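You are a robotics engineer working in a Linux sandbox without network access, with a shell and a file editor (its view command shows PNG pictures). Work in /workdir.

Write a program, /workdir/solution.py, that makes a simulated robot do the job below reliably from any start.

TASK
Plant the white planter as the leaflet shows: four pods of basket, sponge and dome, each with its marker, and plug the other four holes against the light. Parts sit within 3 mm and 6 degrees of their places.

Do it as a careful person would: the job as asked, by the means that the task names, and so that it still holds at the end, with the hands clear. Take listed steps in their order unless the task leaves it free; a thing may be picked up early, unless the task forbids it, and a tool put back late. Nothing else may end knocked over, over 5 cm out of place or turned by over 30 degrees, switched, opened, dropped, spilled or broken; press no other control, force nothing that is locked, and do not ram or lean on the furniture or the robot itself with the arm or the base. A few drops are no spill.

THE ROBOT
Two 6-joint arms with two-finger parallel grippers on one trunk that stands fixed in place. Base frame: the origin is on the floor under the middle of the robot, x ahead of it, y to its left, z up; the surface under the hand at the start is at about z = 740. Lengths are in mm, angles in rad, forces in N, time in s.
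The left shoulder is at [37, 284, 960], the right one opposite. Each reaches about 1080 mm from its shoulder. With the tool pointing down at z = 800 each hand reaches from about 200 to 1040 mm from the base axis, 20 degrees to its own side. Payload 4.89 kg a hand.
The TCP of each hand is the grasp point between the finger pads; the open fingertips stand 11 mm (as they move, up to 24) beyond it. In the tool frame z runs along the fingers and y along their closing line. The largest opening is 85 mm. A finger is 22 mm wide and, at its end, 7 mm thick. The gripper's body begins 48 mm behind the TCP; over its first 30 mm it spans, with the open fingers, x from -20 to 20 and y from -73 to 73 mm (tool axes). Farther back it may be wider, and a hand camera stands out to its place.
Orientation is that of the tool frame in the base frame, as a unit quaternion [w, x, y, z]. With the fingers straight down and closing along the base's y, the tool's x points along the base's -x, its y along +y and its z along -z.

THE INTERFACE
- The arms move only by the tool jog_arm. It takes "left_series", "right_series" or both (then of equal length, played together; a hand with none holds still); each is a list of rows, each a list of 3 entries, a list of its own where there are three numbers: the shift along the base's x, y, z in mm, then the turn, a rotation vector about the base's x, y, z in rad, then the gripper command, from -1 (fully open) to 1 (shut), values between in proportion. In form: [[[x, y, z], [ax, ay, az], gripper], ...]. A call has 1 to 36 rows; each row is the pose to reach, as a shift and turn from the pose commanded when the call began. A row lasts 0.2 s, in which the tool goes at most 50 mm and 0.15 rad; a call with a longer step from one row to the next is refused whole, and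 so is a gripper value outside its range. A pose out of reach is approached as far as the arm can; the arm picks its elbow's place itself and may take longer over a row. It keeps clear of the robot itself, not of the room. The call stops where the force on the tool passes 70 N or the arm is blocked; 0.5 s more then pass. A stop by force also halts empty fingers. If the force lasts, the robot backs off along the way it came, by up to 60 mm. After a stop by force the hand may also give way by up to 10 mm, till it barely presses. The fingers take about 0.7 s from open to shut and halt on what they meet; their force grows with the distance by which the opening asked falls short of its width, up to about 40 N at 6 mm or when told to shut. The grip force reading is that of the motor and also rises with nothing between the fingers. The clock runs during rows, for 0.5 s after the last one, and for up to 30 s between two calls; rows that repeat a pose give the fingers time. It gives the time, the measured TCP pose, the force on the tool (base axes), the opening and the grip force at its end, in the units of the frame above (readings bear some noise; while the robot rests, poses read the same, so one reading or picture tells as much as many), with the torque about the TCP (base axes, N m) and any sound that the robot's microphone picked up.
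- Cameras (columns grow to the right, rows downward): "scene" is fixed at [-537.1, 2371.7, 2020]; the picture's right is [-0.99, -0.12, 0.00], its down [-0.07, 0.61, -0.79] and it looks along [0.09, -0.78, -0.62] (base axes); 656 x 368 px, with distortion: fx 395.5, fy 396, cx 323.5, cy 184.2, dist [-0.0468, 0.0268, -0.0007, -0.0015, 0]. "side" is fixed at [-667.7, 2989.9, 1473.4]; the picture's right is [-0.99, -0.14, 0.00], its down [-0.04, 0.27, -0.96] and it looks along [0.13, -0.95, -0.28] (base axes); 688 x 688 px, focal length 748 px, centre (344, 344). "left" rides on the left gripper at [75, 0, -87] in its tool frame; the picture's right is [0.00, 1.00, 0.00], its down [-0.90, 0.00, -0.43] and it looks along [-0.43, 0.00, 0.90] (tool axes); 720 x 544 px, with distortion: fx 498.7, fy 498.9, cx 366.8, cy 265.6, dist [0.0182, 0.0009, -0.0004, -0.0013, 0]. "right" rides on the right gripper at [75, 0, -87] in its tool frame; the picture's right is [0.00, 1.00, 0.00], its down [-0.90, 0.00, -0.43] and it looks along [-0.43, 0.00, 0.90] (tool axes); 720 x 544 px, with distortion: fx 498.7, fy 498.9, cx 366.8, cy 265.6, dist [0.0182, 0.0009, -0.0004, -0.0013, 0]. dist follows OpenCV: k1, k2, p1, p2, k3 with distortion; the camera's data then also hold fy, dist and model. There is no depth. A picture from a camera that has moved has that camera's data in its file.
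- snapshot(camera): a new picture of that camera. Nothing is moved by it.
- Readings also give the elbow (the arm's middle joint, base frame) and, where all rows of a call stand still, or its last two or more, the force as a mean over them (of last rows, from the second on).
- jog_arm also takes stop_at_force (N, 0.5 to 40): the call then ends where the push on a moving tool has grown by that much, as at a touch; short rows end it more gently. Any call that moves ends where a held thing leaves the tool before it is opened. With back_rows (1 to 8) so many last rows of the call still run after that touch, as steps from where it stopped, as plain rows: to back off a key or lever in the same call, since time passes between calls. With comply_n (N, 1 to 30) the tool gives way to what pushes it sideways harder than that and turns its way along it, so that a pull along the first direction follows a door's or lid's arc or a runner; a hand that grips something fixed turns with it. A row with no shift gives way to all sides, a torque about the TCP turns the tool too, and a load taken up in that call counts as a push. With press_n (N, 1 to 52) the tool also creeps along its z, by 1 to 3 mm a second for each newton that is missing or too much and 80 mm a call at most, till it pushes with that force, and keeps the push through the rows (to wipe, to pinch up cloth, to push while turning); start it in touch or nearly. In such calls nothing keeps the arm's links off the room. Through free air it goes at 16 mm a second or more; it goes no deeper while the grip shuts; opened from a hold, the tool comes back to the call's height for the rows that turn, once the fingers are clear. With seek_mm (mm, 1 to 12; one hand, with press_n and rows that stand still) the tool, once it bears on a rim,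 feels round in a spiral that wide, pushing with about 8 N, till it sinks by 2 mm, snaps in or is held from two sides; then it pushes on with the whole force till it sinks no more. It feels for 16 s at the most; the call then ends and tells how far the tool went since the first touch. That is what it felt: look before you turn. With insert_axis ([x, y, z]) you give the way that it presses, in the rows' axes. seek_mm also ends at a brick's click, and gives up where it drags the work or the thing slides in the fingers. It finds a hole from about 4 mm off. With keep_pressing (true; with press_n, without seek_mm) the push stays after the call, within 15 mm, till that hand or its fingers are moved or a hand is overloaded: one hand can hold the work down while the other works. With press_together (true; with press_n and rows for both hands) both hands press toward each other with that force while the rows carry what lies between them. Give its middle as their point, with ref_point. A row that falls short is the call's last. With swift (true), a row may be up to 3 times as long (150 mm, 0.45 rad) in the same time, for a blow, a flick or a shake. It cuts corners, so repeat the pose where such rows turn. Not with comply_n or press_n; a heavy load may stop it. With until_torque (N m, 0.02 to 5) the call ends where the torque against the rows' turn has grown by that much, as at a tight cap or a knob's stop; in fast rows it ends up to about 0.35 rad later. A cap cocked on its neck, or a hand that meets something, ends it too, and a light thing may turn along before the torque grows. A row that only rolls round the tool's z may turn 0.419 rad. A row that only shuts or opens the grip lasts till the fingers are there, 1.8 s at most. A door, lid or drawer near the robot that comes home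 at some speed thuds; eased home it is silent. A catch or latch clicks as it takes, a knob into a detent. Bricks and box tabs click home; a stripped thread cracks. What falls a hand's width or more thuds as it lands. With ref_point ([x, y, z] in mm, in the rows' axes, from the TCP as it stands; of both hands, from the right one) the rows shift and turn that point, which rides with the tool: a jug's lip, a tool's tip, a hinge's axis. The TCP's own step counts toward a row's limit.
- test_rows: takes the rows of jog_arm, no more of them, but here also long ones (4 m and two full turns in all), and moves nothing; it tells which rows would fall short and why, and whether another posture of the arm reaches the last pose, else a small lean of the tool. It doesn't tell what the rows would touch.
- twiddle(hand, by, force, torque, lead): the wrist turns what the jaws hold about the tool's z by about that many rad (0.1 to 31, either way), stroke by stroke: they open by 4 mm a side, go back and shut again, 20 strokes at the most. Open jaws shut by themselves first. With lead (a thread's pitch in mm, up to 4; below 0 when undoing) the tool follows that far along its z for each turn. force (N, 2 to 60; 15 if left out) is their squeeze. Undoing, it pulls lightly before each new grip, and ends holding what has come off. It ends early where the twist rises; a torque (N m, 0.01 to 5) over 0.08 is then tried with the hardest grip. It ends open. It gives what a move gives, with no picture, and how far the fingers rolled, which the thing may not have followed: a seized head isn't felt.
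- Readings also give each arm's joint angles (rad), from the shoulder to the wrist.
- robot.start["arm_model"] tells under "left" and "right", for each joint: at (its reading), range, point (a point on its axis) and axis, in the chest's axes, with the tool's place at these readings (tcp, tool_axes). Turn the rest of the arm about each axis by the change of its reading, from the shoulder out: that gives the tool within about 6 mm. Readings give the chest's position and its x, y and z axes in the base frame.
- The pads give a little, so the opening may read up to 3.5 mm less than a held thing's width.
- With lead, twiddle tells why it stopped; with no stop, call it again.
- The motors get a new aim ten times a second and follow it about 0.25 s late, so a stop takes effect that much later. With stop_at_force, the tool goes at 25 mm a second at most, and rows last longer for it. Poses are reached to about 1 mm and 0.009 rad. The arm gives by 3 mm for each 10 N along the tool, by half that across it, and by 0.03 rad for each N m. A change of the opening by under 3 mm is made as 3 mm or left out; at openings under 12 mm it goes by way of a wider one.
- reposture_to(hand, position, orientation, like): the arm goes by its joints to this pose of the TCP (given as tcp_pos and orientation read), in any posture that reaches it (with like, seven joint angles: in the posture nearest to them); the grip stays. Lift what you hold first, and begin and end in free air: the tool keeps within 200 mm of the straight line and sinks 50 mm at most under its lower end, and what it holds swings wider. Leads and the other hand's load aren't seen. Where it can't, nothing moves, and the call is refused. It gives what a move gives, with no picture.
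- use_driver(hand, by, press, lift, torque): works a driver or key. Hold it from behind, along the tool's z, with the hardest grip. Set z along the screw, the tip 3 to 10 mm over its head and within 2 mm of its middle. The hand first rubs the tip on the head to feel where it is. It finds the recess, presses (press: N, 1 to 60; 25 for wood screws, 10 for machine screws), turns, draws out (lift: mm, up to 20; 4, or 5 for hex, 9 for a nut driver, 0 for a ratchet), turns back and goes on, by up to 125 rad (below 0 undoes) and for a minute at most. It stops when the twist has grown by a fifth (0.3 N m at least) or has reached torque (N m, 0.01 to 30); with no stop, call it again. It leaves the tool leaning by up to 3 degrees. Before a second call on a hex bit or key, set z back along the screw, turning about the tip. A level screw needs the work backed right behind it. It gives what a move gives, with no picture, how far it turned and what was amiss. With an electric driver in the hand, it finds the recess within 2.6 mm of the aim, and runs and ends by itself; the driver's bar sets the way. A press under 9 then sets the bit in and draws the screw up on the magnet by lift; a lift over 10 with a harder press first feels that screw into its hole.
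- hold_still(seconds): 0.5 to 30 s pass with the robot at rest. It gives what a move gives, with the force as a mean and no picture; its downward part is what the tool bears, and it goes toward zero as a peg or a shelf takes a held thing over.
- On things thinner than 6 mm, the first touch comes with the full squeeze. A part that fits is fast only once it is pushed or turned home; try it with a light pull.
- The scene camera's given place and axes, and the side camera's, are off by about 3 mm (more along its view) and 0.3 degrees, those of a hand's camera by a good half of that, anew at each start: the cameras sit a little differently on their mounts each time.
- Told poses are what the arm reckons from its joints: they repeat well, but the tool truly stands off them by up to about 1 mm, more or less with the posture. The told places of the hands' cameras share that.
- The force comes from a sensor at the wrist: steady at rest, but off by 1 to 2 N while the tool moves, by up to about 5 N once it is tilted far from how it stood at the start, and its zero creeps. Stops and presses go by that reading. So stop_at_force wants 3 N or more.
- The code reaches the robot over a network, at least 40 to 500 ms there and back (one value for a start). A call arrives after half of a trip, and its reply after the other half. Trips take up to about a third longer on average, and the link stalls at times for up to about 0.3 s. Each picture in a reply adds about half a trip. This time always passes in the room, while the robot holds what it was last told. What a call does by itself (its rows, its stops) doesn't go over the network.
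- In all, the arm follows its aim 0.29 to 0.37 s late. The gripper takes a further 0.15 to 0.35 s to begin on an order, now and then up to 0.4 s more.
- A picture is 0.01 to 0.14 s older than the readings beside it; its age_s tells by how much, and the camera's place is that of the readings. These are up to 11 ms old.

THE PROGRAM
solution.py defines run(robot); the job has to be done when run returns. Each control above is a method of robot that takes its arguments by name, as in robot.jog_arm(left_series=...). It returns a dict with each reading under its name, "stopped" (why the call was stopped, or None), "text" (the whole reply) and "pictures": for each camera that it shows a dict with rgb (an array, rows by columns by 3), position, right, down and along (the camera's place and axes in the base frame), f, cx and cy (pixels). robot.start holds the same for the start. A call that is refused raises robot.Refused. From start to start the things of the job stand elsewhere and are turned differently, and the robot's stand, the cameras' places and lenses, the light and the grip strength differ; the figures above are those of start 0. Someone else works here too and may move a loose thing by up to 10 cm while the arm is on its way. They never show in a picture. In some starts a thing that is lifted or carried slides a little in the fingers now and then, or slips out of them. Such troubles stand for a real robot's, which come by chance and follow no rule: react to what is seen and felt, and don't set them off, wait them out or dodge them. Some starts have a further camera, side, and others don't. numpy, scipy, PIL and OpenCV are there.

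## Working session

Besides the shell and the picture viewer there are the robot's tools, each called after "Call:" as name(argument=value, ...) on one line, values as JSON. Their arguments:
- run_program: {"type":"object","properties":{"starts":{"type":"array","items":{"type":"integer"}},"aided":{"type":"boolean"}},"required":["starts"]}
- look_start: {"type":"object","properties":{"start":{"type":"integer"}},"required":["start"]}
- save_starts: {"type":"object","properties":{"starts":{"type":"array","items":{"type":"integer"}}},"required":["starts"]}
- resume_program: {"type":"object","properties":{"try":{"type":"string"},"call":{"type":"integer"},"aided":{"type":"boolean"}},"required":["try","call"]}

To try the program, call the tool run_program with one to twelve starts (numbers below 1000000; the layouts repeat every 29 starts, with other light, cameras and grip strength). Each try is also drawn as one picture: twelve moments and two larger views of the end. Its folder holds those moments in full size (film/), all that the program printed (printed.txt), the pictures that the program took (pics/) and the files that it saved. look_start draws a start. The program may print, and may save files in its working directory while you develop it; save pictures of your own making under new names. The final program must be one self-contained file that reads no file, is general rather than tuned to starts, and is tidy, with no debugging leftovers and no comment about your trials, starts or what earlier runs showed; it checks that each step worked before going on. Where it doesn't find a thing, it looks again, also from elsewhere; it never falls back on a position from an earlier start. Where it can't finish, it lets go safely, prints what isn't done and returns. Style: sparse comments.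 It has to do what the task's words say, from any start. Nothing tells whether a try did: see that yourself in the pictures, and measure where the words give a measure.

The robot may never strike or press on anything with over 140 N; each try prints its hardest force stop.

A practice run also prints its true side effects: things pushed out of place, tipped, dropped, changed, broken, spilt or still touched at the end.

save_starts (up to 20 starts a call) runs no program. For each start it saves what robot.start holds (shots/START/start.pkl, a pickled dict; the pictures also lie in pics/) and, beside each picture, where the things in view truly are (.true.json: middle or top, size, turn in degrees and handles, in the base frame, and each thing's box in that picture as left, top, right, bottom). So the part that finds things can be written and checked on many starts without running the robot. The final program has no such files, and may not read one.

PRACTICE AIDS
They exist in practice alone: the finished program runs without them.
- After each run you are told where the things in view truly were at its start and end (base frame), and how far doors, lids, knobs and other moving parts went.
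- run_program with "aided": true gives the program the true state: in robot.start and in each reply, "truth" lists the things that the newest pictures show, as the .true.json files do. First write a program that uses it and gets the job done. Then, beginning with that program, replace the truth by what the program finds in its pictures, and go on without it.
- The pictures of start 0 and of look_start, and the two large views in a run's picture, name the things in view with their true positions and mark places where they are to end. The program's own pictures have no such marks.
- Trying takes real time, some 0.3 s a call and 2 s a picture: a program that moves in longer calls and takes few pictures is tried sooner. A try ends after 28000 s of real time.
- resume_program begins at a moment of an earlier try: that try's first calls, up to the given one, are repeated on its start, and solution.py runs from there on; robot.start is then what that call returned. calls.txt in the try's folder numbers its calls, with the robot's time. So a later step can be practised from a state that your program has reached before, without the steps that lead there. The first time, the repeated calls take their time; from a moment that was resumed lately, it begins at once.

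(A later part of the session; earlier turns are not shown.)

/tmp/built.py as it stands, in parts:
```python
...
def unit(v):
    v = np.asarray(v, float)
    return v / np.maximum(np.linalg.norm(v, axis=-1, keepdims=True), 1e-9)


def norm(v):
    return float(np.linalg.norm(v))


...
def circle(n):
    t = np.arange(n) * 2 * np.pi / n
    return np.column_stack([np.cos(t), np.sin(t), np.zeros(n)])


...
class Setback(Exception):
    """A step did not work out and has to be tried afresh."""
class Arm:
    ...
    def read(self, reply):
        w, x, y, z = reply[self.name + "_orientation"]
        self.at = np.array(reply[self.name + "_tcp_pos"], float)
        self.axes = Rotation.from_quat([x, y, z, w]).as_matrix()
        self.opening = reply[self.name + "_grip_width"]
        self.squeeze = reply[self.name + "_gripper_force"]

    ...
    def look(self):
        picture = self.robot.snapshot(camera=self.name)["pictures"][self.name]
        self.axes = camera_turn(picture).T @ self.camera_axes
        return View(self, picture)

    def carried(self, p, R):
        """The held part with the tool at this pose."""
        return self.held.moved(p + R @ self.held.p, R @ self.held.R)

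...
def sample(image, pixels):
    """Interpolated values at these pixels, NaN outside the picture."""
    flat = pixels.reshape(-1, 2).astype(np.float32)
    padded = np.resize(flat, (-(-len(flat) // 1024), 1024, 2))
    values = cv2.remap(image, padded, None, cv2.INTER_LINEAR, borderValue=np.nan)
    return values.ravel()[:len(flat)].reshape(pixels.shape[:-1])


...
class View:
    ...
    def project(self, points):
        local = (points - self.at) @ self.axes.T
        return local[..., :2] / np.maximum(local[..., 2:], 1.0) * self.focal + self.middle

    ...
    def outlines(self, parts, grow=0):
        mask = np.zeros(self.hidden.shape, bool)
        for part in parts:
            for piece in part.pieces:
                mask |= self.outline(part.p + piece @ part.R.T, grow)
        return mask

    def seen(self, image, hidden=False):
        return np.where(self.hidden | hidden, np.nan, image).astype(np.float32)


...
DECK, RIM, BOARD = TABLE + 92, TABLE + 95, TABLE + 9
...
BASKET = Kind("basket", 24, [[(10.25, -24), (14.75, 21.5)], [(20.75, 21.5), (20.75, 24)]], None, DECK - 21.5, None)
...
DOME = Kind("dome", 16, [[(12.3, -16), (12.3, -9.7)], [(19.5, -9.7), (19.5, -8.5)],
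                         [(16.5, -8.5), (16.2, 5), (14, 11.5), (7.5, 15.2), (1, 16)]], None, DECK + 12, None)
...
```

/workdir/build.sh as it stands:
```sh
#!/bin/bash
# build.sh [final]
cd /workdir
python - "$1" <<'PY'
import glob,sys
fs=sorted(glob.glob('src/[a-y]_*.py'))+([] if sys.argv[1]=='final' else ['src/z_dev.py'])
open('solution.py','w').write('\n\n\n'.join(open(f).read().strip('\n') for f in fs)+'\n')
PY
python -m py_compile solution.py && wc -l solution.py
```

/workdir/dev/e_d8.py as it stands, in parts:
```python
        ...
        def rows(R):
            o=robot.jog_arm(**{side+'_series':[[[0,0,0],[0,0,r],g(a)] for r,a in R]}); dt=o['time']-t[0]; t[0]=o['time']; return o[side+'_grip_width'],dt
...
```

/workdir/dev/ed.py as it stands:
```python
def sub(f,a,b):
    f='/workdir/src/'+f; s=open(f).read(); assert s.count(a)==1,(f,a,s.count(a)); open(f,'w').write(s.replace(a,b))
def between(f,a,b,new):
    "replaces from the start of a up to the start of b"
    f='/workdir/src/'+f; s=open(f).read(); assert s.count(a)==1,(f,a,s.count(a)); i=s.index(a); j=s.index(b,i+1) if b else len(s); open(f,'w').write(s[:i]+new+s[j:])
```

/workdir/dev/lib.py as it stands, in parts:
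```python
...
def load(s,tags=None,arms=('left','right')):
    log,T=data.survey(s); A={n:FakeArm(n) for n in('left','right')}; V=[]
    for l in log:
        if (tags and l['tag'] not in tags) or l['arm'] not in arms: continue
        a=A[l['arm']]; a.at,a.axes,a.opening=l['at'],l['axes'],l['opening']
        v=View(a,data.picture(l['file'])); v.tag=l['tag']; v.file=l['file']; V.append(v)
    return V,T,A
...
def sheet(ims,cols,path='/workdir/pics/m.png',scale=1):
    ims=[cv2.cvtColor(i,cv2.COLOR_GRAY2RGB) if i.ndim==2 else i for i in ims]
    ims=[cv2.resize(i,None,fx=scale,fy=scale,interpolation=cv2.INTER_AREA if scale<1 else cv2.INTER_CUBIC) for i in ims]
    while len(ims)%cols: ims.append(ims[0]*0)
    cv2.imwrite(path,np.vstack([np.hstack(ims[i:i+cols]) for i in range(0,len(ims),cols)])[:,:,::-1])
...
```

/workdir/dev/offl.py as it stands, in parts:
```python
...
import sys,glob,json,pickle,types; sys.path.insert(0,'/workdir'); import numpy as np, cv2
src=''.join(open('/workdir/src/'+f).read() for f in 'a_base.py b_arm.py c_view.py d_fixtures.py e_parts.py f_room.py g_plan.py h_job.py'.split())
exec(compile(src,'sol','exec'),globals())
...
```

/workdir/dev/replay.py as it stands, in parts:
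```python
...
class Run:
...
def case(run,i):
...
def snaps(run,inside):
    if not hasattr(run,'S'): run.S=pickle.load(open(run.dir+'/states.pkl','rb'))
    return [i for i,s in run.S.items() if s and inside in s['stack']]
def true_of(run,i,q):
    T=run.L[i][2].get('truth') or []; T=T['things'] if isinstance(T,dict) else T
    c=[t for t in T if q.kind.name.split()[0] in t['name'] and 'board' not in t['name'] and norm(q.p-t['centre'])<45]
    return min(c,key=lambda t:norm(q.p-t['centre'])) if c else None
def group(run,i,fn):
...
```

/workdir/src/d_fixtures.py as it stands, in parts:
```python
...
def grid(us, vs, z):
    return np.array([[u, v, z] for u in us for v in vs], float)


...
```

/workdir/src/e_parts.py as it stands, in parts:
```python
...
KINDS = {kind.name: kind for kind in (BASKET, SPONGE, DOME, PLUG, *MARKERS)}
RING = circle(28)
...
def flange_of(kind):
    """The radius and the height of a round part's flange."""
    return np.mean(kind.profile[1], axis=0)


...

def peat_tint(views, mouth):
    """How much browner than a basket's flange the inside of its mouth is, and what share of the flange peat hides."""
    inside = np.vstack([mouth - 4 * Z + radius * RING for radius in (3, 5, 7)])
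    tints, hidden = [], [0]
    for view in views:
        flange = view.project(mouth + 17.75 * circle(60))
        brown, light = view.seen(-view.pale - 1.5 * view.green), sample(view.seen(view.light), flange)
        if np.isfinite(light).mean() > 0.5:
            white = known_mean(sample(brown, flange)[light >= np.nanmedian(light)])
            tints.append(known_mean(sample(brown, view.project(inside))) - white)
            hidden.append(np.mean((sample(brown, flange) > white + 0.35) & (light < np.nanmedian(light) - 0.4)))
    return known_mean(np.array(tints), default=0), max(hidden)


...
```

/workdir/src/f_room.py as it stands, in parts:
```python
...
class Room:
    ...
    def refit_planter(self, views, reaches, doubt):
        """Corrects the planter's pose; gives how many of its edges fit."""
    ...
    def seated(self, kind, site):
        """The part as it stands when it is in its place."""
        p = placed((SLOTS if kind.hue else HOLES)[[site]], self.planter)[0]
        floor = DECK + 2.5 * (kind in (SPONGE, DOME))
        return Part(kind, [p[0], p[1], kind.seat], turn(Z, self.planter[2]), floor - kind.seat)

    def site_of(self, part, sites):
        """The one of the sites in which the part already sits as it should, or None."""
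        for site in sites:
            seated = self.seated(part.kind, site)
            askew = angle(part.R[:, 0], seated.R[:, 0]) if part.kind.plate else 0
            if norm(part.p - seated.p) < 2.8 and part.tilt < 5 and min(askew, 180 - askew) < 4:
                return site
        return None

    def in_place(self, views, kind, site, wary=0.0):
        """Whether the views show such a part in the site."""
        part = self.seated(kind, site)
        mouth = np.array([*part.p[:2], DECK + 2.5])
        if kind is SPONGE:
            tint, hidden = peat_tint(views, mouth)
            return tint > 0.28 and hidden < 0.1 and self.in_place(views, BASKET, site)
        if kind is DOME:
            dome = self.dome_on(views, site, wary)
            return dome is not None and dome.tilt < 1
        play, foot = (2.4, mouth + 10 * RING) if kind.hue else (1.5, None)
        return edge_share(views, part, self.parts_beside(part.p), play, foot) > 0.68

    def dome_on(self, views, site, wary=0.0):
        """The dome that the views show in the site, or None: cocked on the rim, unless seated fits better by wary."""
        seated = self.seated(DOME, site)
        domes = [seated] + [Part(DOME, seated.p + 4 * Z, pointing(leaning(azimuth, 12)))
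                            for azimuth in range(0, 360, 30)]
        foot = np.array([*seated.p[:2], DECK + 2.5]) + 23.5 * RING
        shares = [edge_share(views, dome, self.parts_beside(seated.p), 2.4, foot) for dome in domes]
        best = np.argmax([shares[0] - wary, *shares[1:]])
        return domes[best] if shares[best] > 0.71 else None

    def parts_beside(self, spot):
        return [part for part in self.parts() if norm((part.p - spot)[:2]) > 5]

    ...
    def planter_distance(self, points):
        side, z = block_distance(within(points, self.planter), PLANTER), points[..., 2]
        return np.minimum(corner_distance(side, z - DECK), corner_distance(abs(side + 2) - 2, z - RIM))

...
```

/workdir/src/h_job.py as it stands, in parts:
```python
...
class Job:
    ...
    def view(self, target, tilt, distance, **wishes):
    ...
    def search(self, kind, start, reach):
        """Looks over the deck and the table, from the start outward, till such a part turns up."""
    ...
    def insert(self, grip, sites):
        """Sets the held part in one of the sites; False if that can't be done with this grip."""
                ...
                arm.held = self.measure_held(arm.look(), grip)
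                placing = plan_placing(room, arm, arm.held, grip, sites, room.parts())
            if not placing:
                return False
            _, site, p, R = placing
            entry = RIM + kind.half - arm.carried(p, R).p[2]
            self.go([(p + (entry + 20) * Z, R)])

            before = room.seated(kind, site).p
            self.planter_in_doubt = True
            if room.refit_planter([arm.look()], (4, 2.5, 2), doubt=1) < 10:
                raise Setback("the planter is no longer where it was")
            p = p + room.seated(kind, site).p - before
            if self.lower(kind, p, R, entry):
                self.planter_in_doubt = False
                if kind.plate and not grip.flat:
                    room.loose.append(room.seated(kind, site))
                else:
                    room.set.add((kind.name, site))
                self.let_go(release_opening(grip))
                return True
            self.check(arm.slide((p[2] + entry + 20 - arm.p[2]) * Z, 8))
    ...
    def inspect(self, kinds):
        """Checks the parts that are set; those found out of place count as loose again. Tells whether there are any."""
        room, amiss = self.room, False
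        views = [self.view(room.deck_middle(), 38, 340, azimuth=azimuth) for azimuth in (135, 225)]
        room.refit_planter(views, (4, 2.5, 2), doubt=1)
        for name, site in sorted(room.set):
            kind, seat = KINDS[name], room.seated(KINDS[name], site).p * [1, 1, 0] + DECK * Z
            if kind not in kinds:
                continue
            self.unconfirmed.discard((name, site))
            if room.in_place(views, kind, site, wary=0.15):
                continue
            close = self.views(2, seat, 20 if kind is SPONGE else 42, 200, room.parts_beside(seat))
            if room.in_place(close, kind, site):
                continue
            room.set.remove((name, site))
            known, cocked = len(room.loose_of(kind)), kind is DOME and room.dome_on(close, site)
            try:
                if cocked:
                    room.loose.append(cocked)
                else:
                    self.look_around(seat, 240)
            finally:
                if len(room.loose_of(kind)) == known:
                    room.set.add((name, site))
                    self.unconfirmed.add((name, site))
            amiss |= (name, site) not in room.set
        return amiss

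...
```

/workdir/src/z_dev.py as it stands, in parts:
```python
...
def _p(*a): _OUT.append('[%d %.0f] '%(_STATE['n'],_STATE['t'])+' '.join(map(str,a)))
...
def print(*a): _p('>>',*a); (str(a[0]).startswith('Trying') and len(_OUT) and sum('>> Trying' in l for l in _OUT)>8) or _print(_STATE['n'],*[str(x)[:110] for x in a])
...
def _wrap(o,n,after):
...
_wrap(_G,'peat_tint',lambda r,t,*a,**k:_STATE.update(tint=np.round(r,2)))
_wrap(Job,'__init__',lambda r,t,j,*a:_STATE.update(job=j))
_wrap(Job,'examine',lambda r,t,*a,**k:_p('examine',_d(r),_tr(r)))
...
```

```bash
cd /workdir; for d in runs/067_*; do echo == $d; awk '/OFFSET/{f=1} f' $d/dev.txt | grep "lowered\|heard\|in_place dome\|>>" | sed 's/^\[\([0-9]*\) [0-9]*\]/\1/; s/\(lowered [A-Za-z]* [-0-9.]*\).*/\1/; s/lowered /L/; s/in_place dome//; s/| true d.*\] t/T/; s/ y[-0-9]*$//; s/True/+/; s/False/-/; s/0\.\([0-9]*\), 0\./\1 /' | cut -c1-50 | tr '\n' ';' | sed 's/  */ /g' | cut -c1-1100; echo; done; awk -F'[][ ]' '$2>=262 && $2<=300' runs/067_start454/dev.txt | grep -v "deck" | cut -c1-150;  awk -F'[][ ]' '$2>=285 && $2<=312' runs/067_start449/dev.txt | grep -v "deck" | cut -c1-150
```

```text
== runs/067_start447
241 L- 4.8;248 L+ 2.1;278 L+ 1.5;297 L+ 2.1;317 L+ 1.2;323 0 - (83 74) T0;327 0 + (97 72) T0;327 3 + (92 6) ;327 4 - (59 92) T13;331 4 - (5 91) T13;331 7 - (5 82) T12;335 7 - (43 82) T12;393 L+ 0.2;414 L+ -0.1;420 0 - (78 76) T0;424 0 + (98 74) T0;424 3 + (9 61) ;424 4 + (93 65) T0;424 7 + (85 54) T0;

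== runs/067_start449
234 L- 4.1;241 L+ -0.3;277 L- 4.7;284 L+ 0.0;309 >> Trying again: the hand met something on the;343 L+ 2.3;361 L+ 1.9;367 0 + (99 55) T0;367 3 - (61 91) T12;371 3 - (41 88) T12;371 4 + (84 55) T0;371 7 + (1.0, 0.61) T0;431 L+ 0.2;437 0 + (1.0, 0.56) T0;437 3 - (87 73) T0;441 3 + (98 45) ;441 4 + (82 58) T0;441 7 + (91 68) T0;

== runs/067_start451
270 L- 3.0;277 L+ 0.1;295 L+ 1.5;316 L+ 1.7;344 L+ 0.8;350 0 - (74 83) ;354 0 - (55 89) ;354 3 + (94 48) T0;354 4 - (66 91) T12;358 4 - (59 81) T12;358 7 + (84 64) T0;420 L+ -0.1;439 L+ 0.7;445 0 - (66 88) ;449 0 - (45 94) ;449 3 + (94 6) T0;449 4 + (83 6) T0;449 7 + (93 76) T0;482 L+ 1.3;488 0 - (66 85) ;492 0 - (45 97) ;492 3 + (96 54) T0;492 4 + (86 61) T0;492 7 + (91 72) T0;536 L+ 2.5;

== runs/067_start452
313 L+ 2.8;333 L+ 2.4;351 L+ 1.1;437 L+ 0.1;443 0 + (77 57) T0;443 3 + (96 62) ;443 4 - (55 88) T11;447 4 - (45 95) T11;447 7 + (91 71) T0;491 L+ -0.2;497 0 + (77 55) T0;497 3 + (92 57) ;497 4 + (87 57) T0;497 7 + (92 66) T0;

== runs/067_start453
244 L+ 1.6;264 L- 4.4;271 L+ -0.0;291 L- 4.1;298 L+ 1.7;321 L+ 0.7;327 0 - (84 72) T0;331 0 + (88 74) T0;331 3 - (6 88) T13;335 3 - (42 92) T13;335 4 - (77 65) T0;339 4 + (9 47) T0;339 7 - (56 89) T11;343 7 - (56 86) T11;409 L+ -0.2;428 L+ -0.0;434 0 - (84 79) T0;438 0 + (78 47) T0;438 3 + (99 56) ;438 4 + (8 57) T0;438 7 + (92 7) T0;

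== runs/067_start454
301 L+ 2.2;321 L+ 1.4;393 L+ 2.6;416 L+ 1.6;422 0 + (97 53) T0;422 3 + (85 67) T0;422 4 - (58 89) ;426 4 - (32 89) ;426 7 + (95 58) T0;463 L+ 0.1;469 0 + (97 51) T0;469 3 + (88 65) T0;469 4 + (85 6) ;469 7 + (91 59) T0;

[270 714] took ask38.7 w37.6 f0.8 [-6.1 -0.  23.4]
[272 720] release dome [498.6, -165.4, 757.1] t100 az60 m0.00 F [-0.9, 0.2, 0.0] w37.6
[275 732] >> Trying again: there is no free way for the arm
[279 742] examine dome [473.0, -243.7, 765.0] t0 az0 m0.12  | true d[-0.0, 0.3, 0.0] t0 y-90
[279 742] searched dome [ 473. -245.  765.] 230 lacking 0
[285 759] examine dome [563.3, -188.7, 756.7] t9 az95 m0.10  | true d[0.3, 1.3, -0.3] t7 y-77
[285 759] plan c0.5 w32.4 open32 tool tilt 9 lean 0 twist -10 site 0 0.3s
[295 784] took ask33.9 w33.2 f0.8 [ 0.1  0.  18.3]
[297 788] held [0. 0. 0.] rot0.0 | true-prior(tool) [0.4, -0.2, -0.2] t2/0
[299 792] OFFSET [-3.7  0.   0. ]
[290 606] examine dome [539.9, -300.7, 765.0] t0 az0 m0.05  | true d[0.9, -0.7, 0.0] t0 y-91
[290 606] plan c0.2 w32.4 open32 tool tilt 0 lean 0 twist 2 site 3 0.3s
[309 642]    stopped: stopped in row 11 (right hand): the force on the tool changed by as mu
[309 642] >> Trying again: the hand met something on the way to the dome
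```

```bash
cd /workdir; awk -F'[][ ]' '$2>=430' runs/067_start451/dev.txt | grep -v "rims\|in_place" | cut -c1-150; cat > dev/t73.py <<'EOF'
import sys; sys.path.insert(0,'/workdir/dev')
from replay import *
run=Run('067_start451'); S=[i for i in snaps(run,'insert') if run.S[i]['arms']['left'][2] or run.S[i]['arms']['right'][2]]
ims=[]
for i in S:
    j,arm,v=case(run,i)
    if arm.held is None or arm.held.kind is not DOME or i<430 or arm.carried(*v.tool).p[2]>875 or j.room.planter_distance(arm.at)>70: continue
    q=arm.carried(*v.tool); r=j.room
    r.refit_planter([v],(4,2.5,2),doubt=1)
    s=min(range(8),key=lambda s:norm((r.seated(DOME,s).p-q.p)[:2])); m=r.seated(BASKET,s).p*[1,1,0]+(DECK+2.5)*Z
    im=np.clip(255*(v.rgb/np.percentile(v.rgb,99.5))**.75,0,255).astype(np.uint8); im=cv2.resize(im,None,fx=2,fy=2)
    for p in v.project(m+20.75*circle(40)): cv2.circle(im,tuple((2*p+.5).round().astype(int)),1,(255,0,0),-1)
    c=(2*v.project(m)).astype(int); print(i,s,q.p.round(1),c); ims.append(im[max(c[1]-250,0):c[1]+250,c[0]-250:c[0]+250][:500])
sheet([cv2.resize(i,(500,500)) for i in ims],3)
EOF
python dev/t73.py
```

```text
[433 1031] took ask33.4 w33.1 f1.2 [ 0.4  0.  18.8]
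[435 1034] held [0. 0. 0.] rot0.0 
[437 1037] deck [ 0.08  0.02 -0.01] 22
[439 1042] lowered True 0.7 [0.7 0.  3.1] 33.1
[439 1042] release dome [624.8, 71.1, 844.7] t0 az-0 m0.00 F [0.7, 0.0, 3.1] w33.1
[445 1053] deck [2.3  0.14 0.14] 472
[455 1080] examine dome [626.4, 71.8, 847.8] t9 az8 m0.15 
[455 1080] plan c-0.0 w32.4 open32 tool tilt 9 lean 0 twist 42 site 0 0.3s
[462 1102] took ask33.8 w33.1 f1.2 [ 0.5 -0.  19.3]
[464 1109]    stopped: stopped in row 10 (left hand): the force on the tool changed by as muc
[464 1109] release dome [635.0, 344.5, 759.3] t0 az-175 m0.00 F [-0.3, 0.5, 0.3] w33.1
[470 1120] examine dome [636.1, 344.5, 756.0] t0 az0 m0.09 
[470 1120] plan c-0.3 w32.4 open32 tool tilt 0 lean 0 twist 24 site 0 0.2s
[476 1135] took ask33.4 w32.7 f1.3 [ 0.4 -0.  18.5]
[478 1138] held [ 0. -0. -0.] rot0.0 
[480 1141] deck [ 0.69  0.07 -0.06] 69
[482 1146] lowered True 1.3 [0.3 0.  3.1] 33.1
[482 1146] release dome [627.5, 71.2, 845.3] t0 az-86 m0.00 F [0.3, 0.0, 3.1] w33.1
[488 1157] deck [-0.69  0.04  0.06] 471
[499 1188] examine dome [624.7, 70.6, 846.8] t11 az169 m0.18 
[499 1188] plan c0.8 w32.4 open32 tool tilt 11 lean 0 twist -44 site 0 0.3s
[506 1208] took ask33.8 w33.1 f0.8 [ 0.2  0.  18.5]
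[508 1215] release dome [544.9, -299.8, 764.4] t0 az123 m0.00 F [0.6, 0.3, 0.6] w33.1
[514 1226] examine dome [542.1, -299.8, 765.0] t0 az0 m0.07 
[514 1226] plan c-0.2 w32.4 open32 tool tilt 0 lean 0 twist 32 site 0 0.2s
[530 1261] took ask33.4 w32.7 f1.2 [ 0.4 -0.  18.3]
[532 1263] held [0. 0. 0.] rot0.0 
[534 1269] deck [-1.34 -0.44  0.13] 69
[536 1273]    stopped: stopped in row 7 (right hand): the force on the tool changed by as muc
[536 1273] lowered True 2.5 [-0.2  0.   0.8] 33.1
[536 1273] release dome [625.6, 71.5, 846.5] t0 az-75 m0.00 F [-0.2, 0.0, 0.8] w33.1
[539 1281] end real 828s cpu 158s
437 0 [624.9  71.2 870.5] [734 561]
480 0 [626.2  71.4 871. ] [735 568]
534 0 [627.1  70.4 870.8] [742 560]
```

View /workdir/pics/m.png

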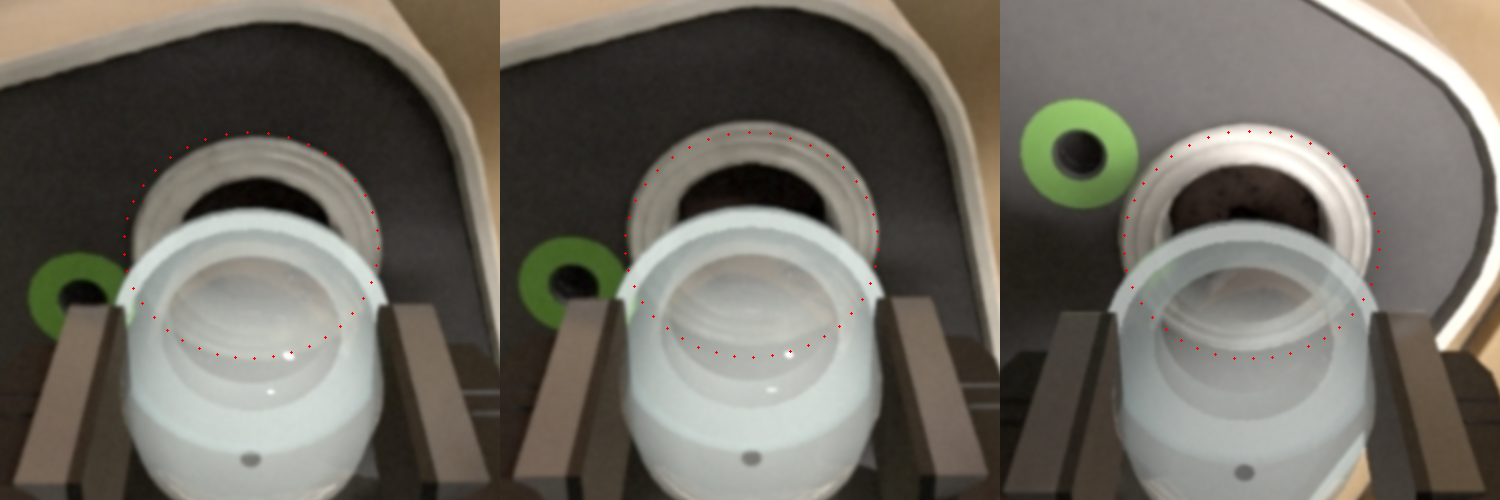

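```bash
cd /workdir; python - <<'EOF'
import sys; sys.path.insert(0,'dev')
from ed import *
sub('e_parts.py','''def peat_tint(views, mouth):''','''def basket_offset(view, mouth, hidden):
    """How far a basket stands off the middle of its hole, going by the edge of its white flange."""
    outward, steps = circle(60), np.arange(-3, 3.1, 0.2)
    edge = mouth + flange_of(BASKET)[0] * outward - 2.5 * Z * (outward @ (view.at - mouth) > 20)[:, None]
    offsets, light = grid(steps, steps, 0), view.seen(view.light, hidden)
    inside, outside = (sample(light, view.project(offsets[:, None] + edge + d * outward)) for d in (-0.6, 0.6))
    contrast = np.clip(inside - outside, 0, 1)[:, np.isfinite(inside + outside).all(axis=0)].sum(axis=1)
    if contrast.max() < 2.5:
        return np.zeros(3)
    return offsets[contrast > 0.95 * contrast.max()].mean(axis=0)


def peat_tint(views, mouth):''')
EOF
grep -n "^def grid" -A4 src/d_fixtures.py; cat > dev/t74.py <<'EOF'
import sys,re; sys.path.insert(0,'/workdir/dev')
from replay import *
ims=[]; rows=[]
for d in sorted(glob.glob('/workdir/runs/06[67]_*')+glob.glob('/workdir/runs/04[123]_*')):
  name=d.split('/')[-1]; run=Run(name); txt=open(d+'/dev.txt').read()
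  for i in snaps(run,'insert'):
    s=run.S[i]; h=s['arms'][run.L[i][1]['camera']][2]
    if not h or h[0]!='dome' or not re.search(r'\[%d \d+\] deck'%i,txt): continue
    j,arm,v=case(run,i); q=arm.carried(*v.tool); r=j.room
    r.refit_planter([v],(4,2.5,2),doubt=1)
    s=min(range(8),key=lambda s:norm((r.seated(DOME,s).p-q.p)[:2])); m=r.seated(BASKET,s).p*[1,1,0]+(DECK+2.5)*Z
    hid=v.outlines([q]+r.parts_beside(m),grow=4); o=basket_offset(v,m,hid)
    outward, steps = circle(60), np.arange(-3, 3.1, 0.2)
    edge = m + 20.75 * outward - 2.5 * Z * (outward @ (v.at - m) > 20)[:, None]
    offs, light = grid(steps, steps, 0), v.seen(v.light, hid)
    a,b = (sample(light, v.project(offs[:, None] + edge + dd * outward)) for dd in (-0.6, 0.6)); ok=np.isfinite(a+b).all(axis=0); c=np.clip(a-b,0,1)[:,ok].sum(axis=1).max()
    off=re.search(r'\[%d \d+\] OFFSET \[(.*)\]'%i,txt); off=np.array(off.group(1).split(),float) if off else np.zeros(3)
    low=re.search(r'\[%d \d+\] lowered (\w+) ([-\d.]+) \[(.*)\]'%(i+2),txt); rel=re.search(r'\[%d \d+\] release dome \[.*, ([\d.]+)\].* F \[.*, ([-\d.]+)\]'%(i+2),txt)
    H=float(low.group(2)) if low else float(rel.group(1))-844 if rel else np.nan
    rows.append((name,i,o,off,H,ok.sum(),c))
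    if len(ims)<400:
        im=np.clip(255*(v.rgb/np.percentile(v.rgb,99.5))**.75,0,255).astype(np.uint8); im=cv2.resize(im,None,fx=2,fy=2)
        for p in v.project(o+edge[ok]): cv2.circle(im,tuple((2*p+.5).round().astype(int)),2,(255,0,0),-1)
        c0=(2*v.project(m)).astype(int); ims.append(cv2.resize(im[max(c0[1]-150,0):c0[1]+70,c0[0]-160:c0[0]+160],(240,165),interpolation=cv2.INTER_AREA))
pickle.dump((rows,ims),open('/tmp/t74.pkl','wb'))
N=np.array([norm(r[2]) for r in rows]); print(len(rows),'offset pct',np.percentile(N,[10,50,90,99,100]).round(1),'points',np.percentile([r[5] for r in rows],[0,5,50]),'contrast',np.percentile([r[6] for r in rows],[0,2,10,50]).round(1))
S=[r for r in rows if r[0][:3]>'06']
for key,nm in((lambda r:norm(r[3]),'hole'),(lambda r:norm(r[3]-r[2]),'basket')):
    print(nm,' '.join('%.1f:%.1f'%(key(r),r[4]) for r in sorted(S,key=key) if norm(r[3])>0))
print('unshifted', ' '.join('%.1f:%.1f'%(norm(r[2]),r[4]) for r in sorted(rows,key=lambda r:-norm(r[2])) if norm(r[3])==0 and r[4]>0.65))
order=np.argsort([r[6] for r in rows])[:18].tolist()+np.argsort(-N)[:18].tolist()
sheet([ims[k] for k in order],6)
EOF
timeout 570 python dev/t74.py
```

```text
149:def grid(us, vs, z):
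150-    return np.array([[u, v, z] for u in us for v in vs], float)
151-
152-
153-def find_planter(views):
222 offset pct [0.5 1.1 1.7 2.1 2.4] points [18. 24. 26.] contrast [10.1 17.3 19.4 21.3]
hole 2.2:1.9 2.2:4.4 2.3:2.3 2.4:4.8 2.4:-0.4 2.4:1.5 2.4:0.1 2.5:2.3 2.5:1.6 2.5:1.9 2.5:1.9 2.6:3.0 2.7:2.4 2.7:4.1 2.9:3.5 2.9:1.7 2.9:2.6 3.0:4.0 3.0:0.8 3.0:0.8 3.1:0.9 3.1:4.7 3.2:1.2 3.3:4.1 3.3:3.2 3.3:1.5 3.3:1.1 3.4:1.6 3.4:2.6 3.4:2.8 3.4:1.5 3.4:1.6 3.5:1.4 3.5:1.6 3.5:4.8 3.6:2.1 3.6:1.5 3.7:2.2 3.8:3.8 3.8:4.1 3.9:4.0 3.9:1.9 3.9:4.4 3.9:1.7 3.9:4.1 3.9:3.0 4.0:1.4 4.0:1.2
basket 1.4:2.3 1.8:1.9 1.8:2.6 2.2:4.7 2.2:1.2 2.2:0.8 2.2:2.3 2.5:1.6 2.6:2.6 2.6:4.4 2.8:1.7 2.8:1.1 2.8:4.1 2.8:4.1 2.9:-0.4 2.9:0.1 2.9:2.8 3.0:1.5 3.1:3.0 3.2:3.5 3.2:1.4 3.3:2.4 3.3:1.2 3.3:3.8 3.4:1.5 3.4:1.9 3.6:4.0 3.7:4.1 3.8:0.8 3.9:1.6 3.9:4.1 3.9:1.9 3.9:1.4 3.9:4.8 3.9:1.6 3.9:1.7 4.0:1.5 4.1:1.9 4.1:0.9 4.2:1.5 4.2:3.0 4.4:4.8 4.5:2.1 4.6:2.2 4.8:3.2 4.8:1.6 5.1:4.4 5.2:4.0
unshifted 2.2:0.7 2.1:2.1 1.9:0.7 1.5:0.8 1.5:0.7 1.4:0.8 1.3:1.0 1.2:3.1 1.1:1.2 1.1:1.3 1.1:1.0 1.1:0.7 0.9:0.7 0.8:2.5 0.6:0.7 0.5:0.8 0.4:0.7 0.2:0.8 0.2:0.8 0.2:3.9
```

View /workdir/pics/m.png

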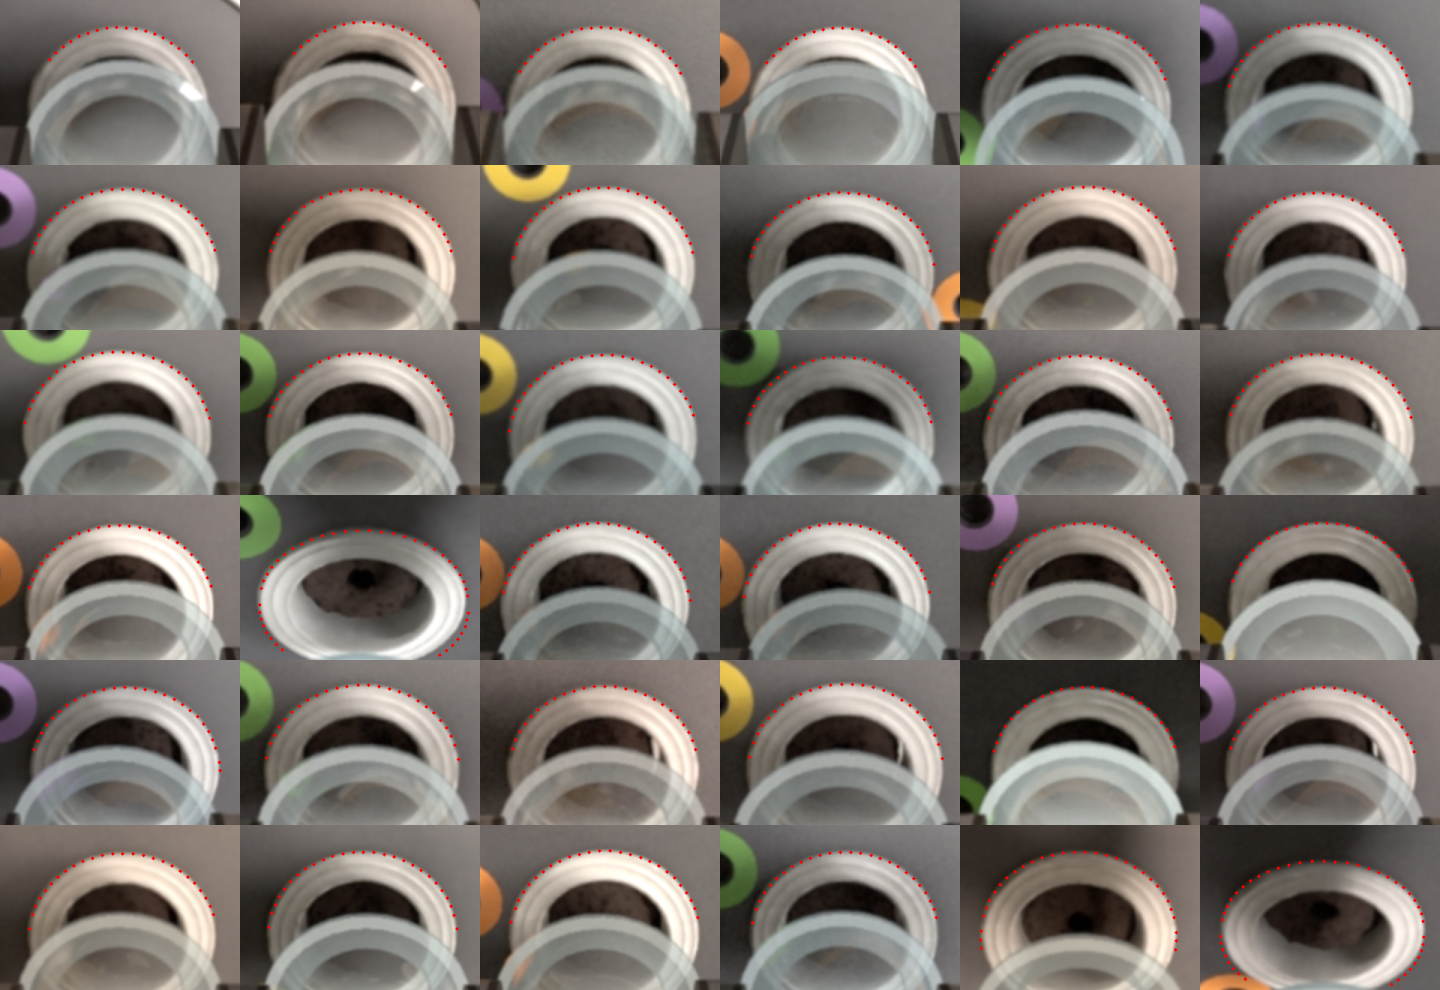

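```bash
cd /workdir; cat > dev/t75.py <<'EOF'
import sys,re; sys.path.insert(0,'/workdir/dev')
from replay import *
rows,_=pickle.load(open('/tmp/t74.pkl','rb')); runs={}; E=[]; E0=[]; O=[]
for name,i,o,off,H,n,c in rows:
    run=runs.setdefault(name,None) or Run(name); runs[name]=run
    if (name,i) in(('041_start173',279),('041_start166',275),('042_start179',319),('067_start451',437),('067_start451',480),('067_start451',534)): print(name,i,o.round(1),H)
    if name<'06': continue
    j,arm,v=case(run,i); q=arm.carried(*v.tool); r=j.room; r.refit_planter([v],(4,2.5,2),doubt=1)
    s=min(range(8),key=lambda s:norm((r.seated(DOME,s).p-q.p)[:2])); b=r.seated(BASKET,s); t=true_of(run,i,b)
    f=unit((v.at-b.p)*[1,1,0]); M=np.array([f,np.cross(Z,f)])
    O.append(M@o)
    if t and norm(b.p-t['centre'])<6:
        E.append(M@(b.p+o-t['centre'])); E0.append(M@(b.p-t['centre']))
for nm,e in(('offset',O),('with',E),('without',E0)): print(nm,len(e),np.mean(e,0).round(2),np.std(e,0).round(2))
EOF
timeout 570 python dev/t75.py
```

```text
041_start166 275 [1.2 0.6 0. ] 0.0
041_start173 279 [0.5 0.1 0. ] 0.2999999999999545
042_start179 319 [ 0.2 -0.1  0. ] 0.7999999999999545
067_start451 437 [1.9 0.3 0. ] 0.7
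067_start451 480 [-0.9  0.5  0. ] 1.3
067_start451 534 [ 0.3 -0.7  0. ] 2.5
offset 87 [-0.86 -0.06] [0.59 0.62]
with 86 [-0.7  -0.13] [0.73 0.51]
without 86 [ 0.16 -0.08] [0.84 0.76]
```

```bash
cd /workdir; python - <<'EOF'
import sys; sys.path.insert(0,'dev')
from ed import *
sub('e_parts.py','''    edge = mouth + flange_of(BASKET)[0] * outward - 2.5 * Z * (outward @ (view.at - mouth) > 20)[:, None]
''','''    edge = mouth + flange_of(BASKET)[0] * outward - 1.2 * Z
''')
sub('h_job.py','''            before = room.seated(kind, site).p
            self.planter_in_doubt = True
            if room.refit_planter([arm.look()], (4, 2.5, 2), doubt=1) < 10:
                raise Setback("the planter is no longer where it was")
            p = p + room.seated(kind, site).p - before
''','''            before, view = room.seated(kind, site).p, arm.look()
            self.planter_in_doubt = True
            if room.refit_planter([view], (4, 2.5, 2), doubt=1) < 10:
                raise Setback("the planter is no longer where it was")
            p = p + room.seated(kind, site).p - before
            if kind is DOME:
                in_front = [arm.carried(*view.tool), *room.parts_beside(before)]
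                p = p + basket_offset(view, room.mouth(kind, site), view.outlines(in_front, grow=4))
''')
sub('f_room.py','''        part = self.seated(kind, site)
        mouth = np.array([*part.p[:2], DECK + 2.5])
''','''        part, mouth = self.seated(kind, site), self.mouth(kind, site)
''')
sub('f_room.py','''        foot = np.array([*seated.p[:2], DECK + 2.5]) + 23.5 * RING
''','''        foot = self.mouth(DOME, site) + 23.5 * RING
''')
sub('f_room.py','''    def site_of(self, part, sites):''','''    def mouth(self, kind, site):
        """The middle of the part's hole, level with a basket's flange."""
        return np.array([*self.seated(kind, site).p[:2], DECK + 2.5])

    def site_of(self, part, sites):''')
sub('h_job.py','''            kind, seat = KINDS[name], room.seated(KINDS[name], site).p * [1, 1, 0] + DECK * Z
''','''            kind, seat = KINDS[name], room.mouth(KINDS[name], site)
''')
sub('z_dev.py',"_wrap(Job,'__init__'","_wrap(_G,'basket_offset',lambda r,t,*a:_p('basket_offset',r.round(1)))\n_wrap(Job,'__init__'")
EOF
sed -i 's/edge = m + 20.75 \* outward - 2.5.*/edge = m + 20.75 * outward - 1.2*Z/' dev/t74.py; sed -i "s#glob.glob('/workdir/runs/06\[67\]_\*')+glob.glob('/workdir/runs/04\[123\]_\*')#glob.glob('/workdir/runs/06[67]_*')#" dev/t74.py; timeout 280 python dev/t74.py | head -1; timeout 280 python dev/t75.py; diff <(cat src_bak9/[a-y]_*.py) <(cat src/[a-y]_*.py)
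```

```text
87 offset pct [0.4 0.8 1.4 1.8 1.9] points [17. 24. 26.] contrast [13.7 18.9 20.  21.7]
067_start451 437 [1.4 0.5 0. ] 0.7
067_start451 480 [-1.3  0.7  0. ] 1.3
067_start451 534 [-0. -1.  0.] 2.5
offset 87 [-0.4  -0.03] [0.58 0.62]
with 86 [-0.24 -0.1 ] [0.74 0.5 ]
without 86 [ 0.16 -0.08] [0.84 0.76]
886a887,898
> def basket_offset(view, mouth, hidden):
>     """How far a basket stands off the middle of its hole, going by the edge of its white flange."""
>     outward, steps = circle(60), np.arange(-3, 3.1, 0.2)
>     edge = mouth + flange_of(BASKET)[0] * outward - 1.2 * Z
>     offsets, light = grid(steps, steps, 0), view.seen(view.light, hidden)
>     inside, outside = (sample(light, view.project(offsets[:, None] + edge + d * outward)) for d in (-0.6, 0.6))
>     contrast = np.clip(inside - outside, 0, 1)[:, np.isfinite(inside + outside).all(axis=0)].sum(axis=1)
>     if contrast.max() < 2.5:
>         return np.zeros(3)
>     return offsets[contrast > 0.95 * contrast.max()].mean(axis=0)
> 
> 
992a1005,1008
>     def mouth(self, kind, site):
>         """The middle of the part's hole, level with a basket's flange."""
>         return np.array([*self.seated(kind, site).p[:2], DECK + 2.5])
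> 
1002c1018
<     def in_place(self, views, kind, site):
---
>     def in_place(self, views, kind, site, wary=0.0):
1004,1005c1020
<         part = self.seated(kind, site)
<         mouth = np.array([*part.p[:2], DECK + 2.5])
---
>         part, mouth = self.seated(kind, site), self.mouth(kind, site)
1009,1012c1024,1041
<         others = [other for other in self.parts() if norm((other.p - part.p)[:2]) > 5]
<         foot = mouth + 23.5 * RING if kind is DOME else mouth + 10 * RING if kind.hue else None
<         share = edge_share(views, part, others, 1.5 if foot is None else 2.4, foot)
<         return share > (0.71 if kind is DOME else 0.68)
---
>         if kind is DOME:
>             dome = self.dome_on(views, site, wary)
>             return dome is not None and dome.tilt < 1
>         play, foot = (2.4, mouth + 10 * RING) if kind.hue else (1.5, None)
>         return edge_share(views, part, self.parts_beside(part.p), play, foot) > 0.68
> 
>     def dome_on(self, views, site, wary=0.0):
>         """The dome that the views show in the site, or None: cocked on the rim, unless seated fits better by wary."""
>         seated = self.seated(DOME, site)
>         domes = [seated] + [Part(DOME, seated.p + 4 * Z, pointing(leaning(azimuth, 12)))
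>                             for azimuth in range(0, 360, 30)]
>         foot = self.mouth(DOME, site) + 23.5 * RING
>         shares = [edge_share(views, dome, self.parts_beside(seated.p), 2.4, foot) for dome in domes]
>         best = np.argmax([shares[0] - wary, *shares[1:]])
>         return domes[best] if shares[best] > 0.71 else None
> 
>     def parts_beside(self, spot):
>         return [part for part in self.parts() if norm((part.p - spot)[:2]) > 5]
1853c1882
<             before = room.seated(kind, site).p
---
>             before, view = room.seated(kind, site).p, arm.look()
1855c1884
<             if room.refit_planter([arm.look()], (4, 2.5, 2), doubt=1) < 10:
---
>             if room.refit_planter([view], (4, 2.5, 2), doubt=1) < 10:
1857a1887,1889
>             if kind is DOME:
>                 in_front = [arm.carried(*view.tool), *room.parts_beside(before)]
>                 p = p + basket_offset(view, room.mouth(kind, site), view.outlines(in_front, grow=4))
1925c1957,1958
<             if plan.site is None or not self.insert(plan.grip, sites):
---
>             may_have_shifted = kind is DOME and room.on_deck(part)
>             if plan.site is None or may_have_shifted or not self.insert(plan.grip, sites):
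1958c1991
<             kind, seat = KINDS[name], room.seated(KINDS[name], site).p * [1, 1, 0] + DECK * Z
---
>             kind, seat = KINDS[name], room.mouth(KINDS[name], site)
1962c1995
<             if room.in_place(views, kind, site):
---
>             if room.in_place(views, kind, site, wary=0.15):
1964,1965c1997,1998
<             others = [part for part in room.parts() if norm((part.p - seat)[:2]) > 5]
<             if room.in_place(self.views(2, seat, 20 if kind is SPONGE else 42, 200, others), kind, site):
---
>             close = self.views(2, seat, 20 if kind is SPONGE else 42, 200, room.parts_beside(seat))
>             if room.in_place(close, kind, site):
1968c2001
<             known = len(room.loose_of(kind))
---
>             known, cocked = len(room.loose_of(kind)), kind is DOME and room.dome_on(close, site)
1970c2003,2006
<                 self.look_around(seat, 240)
---
>                 if cocked:
>                     room.loose.append(cocked)
>                 else:
>                     self.look_around(seat, 240)
```

```bash
cd /workdir; ./build.sh final; cp solution.py solution_final_v4.py; rm -rf src_bak10; cp -r src src_bak10; awk 'length>120' solution.py | wc -l; python -m pyflakes solution.py 2>/dev/null | head
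```

```text
2092 solution.py
0
```

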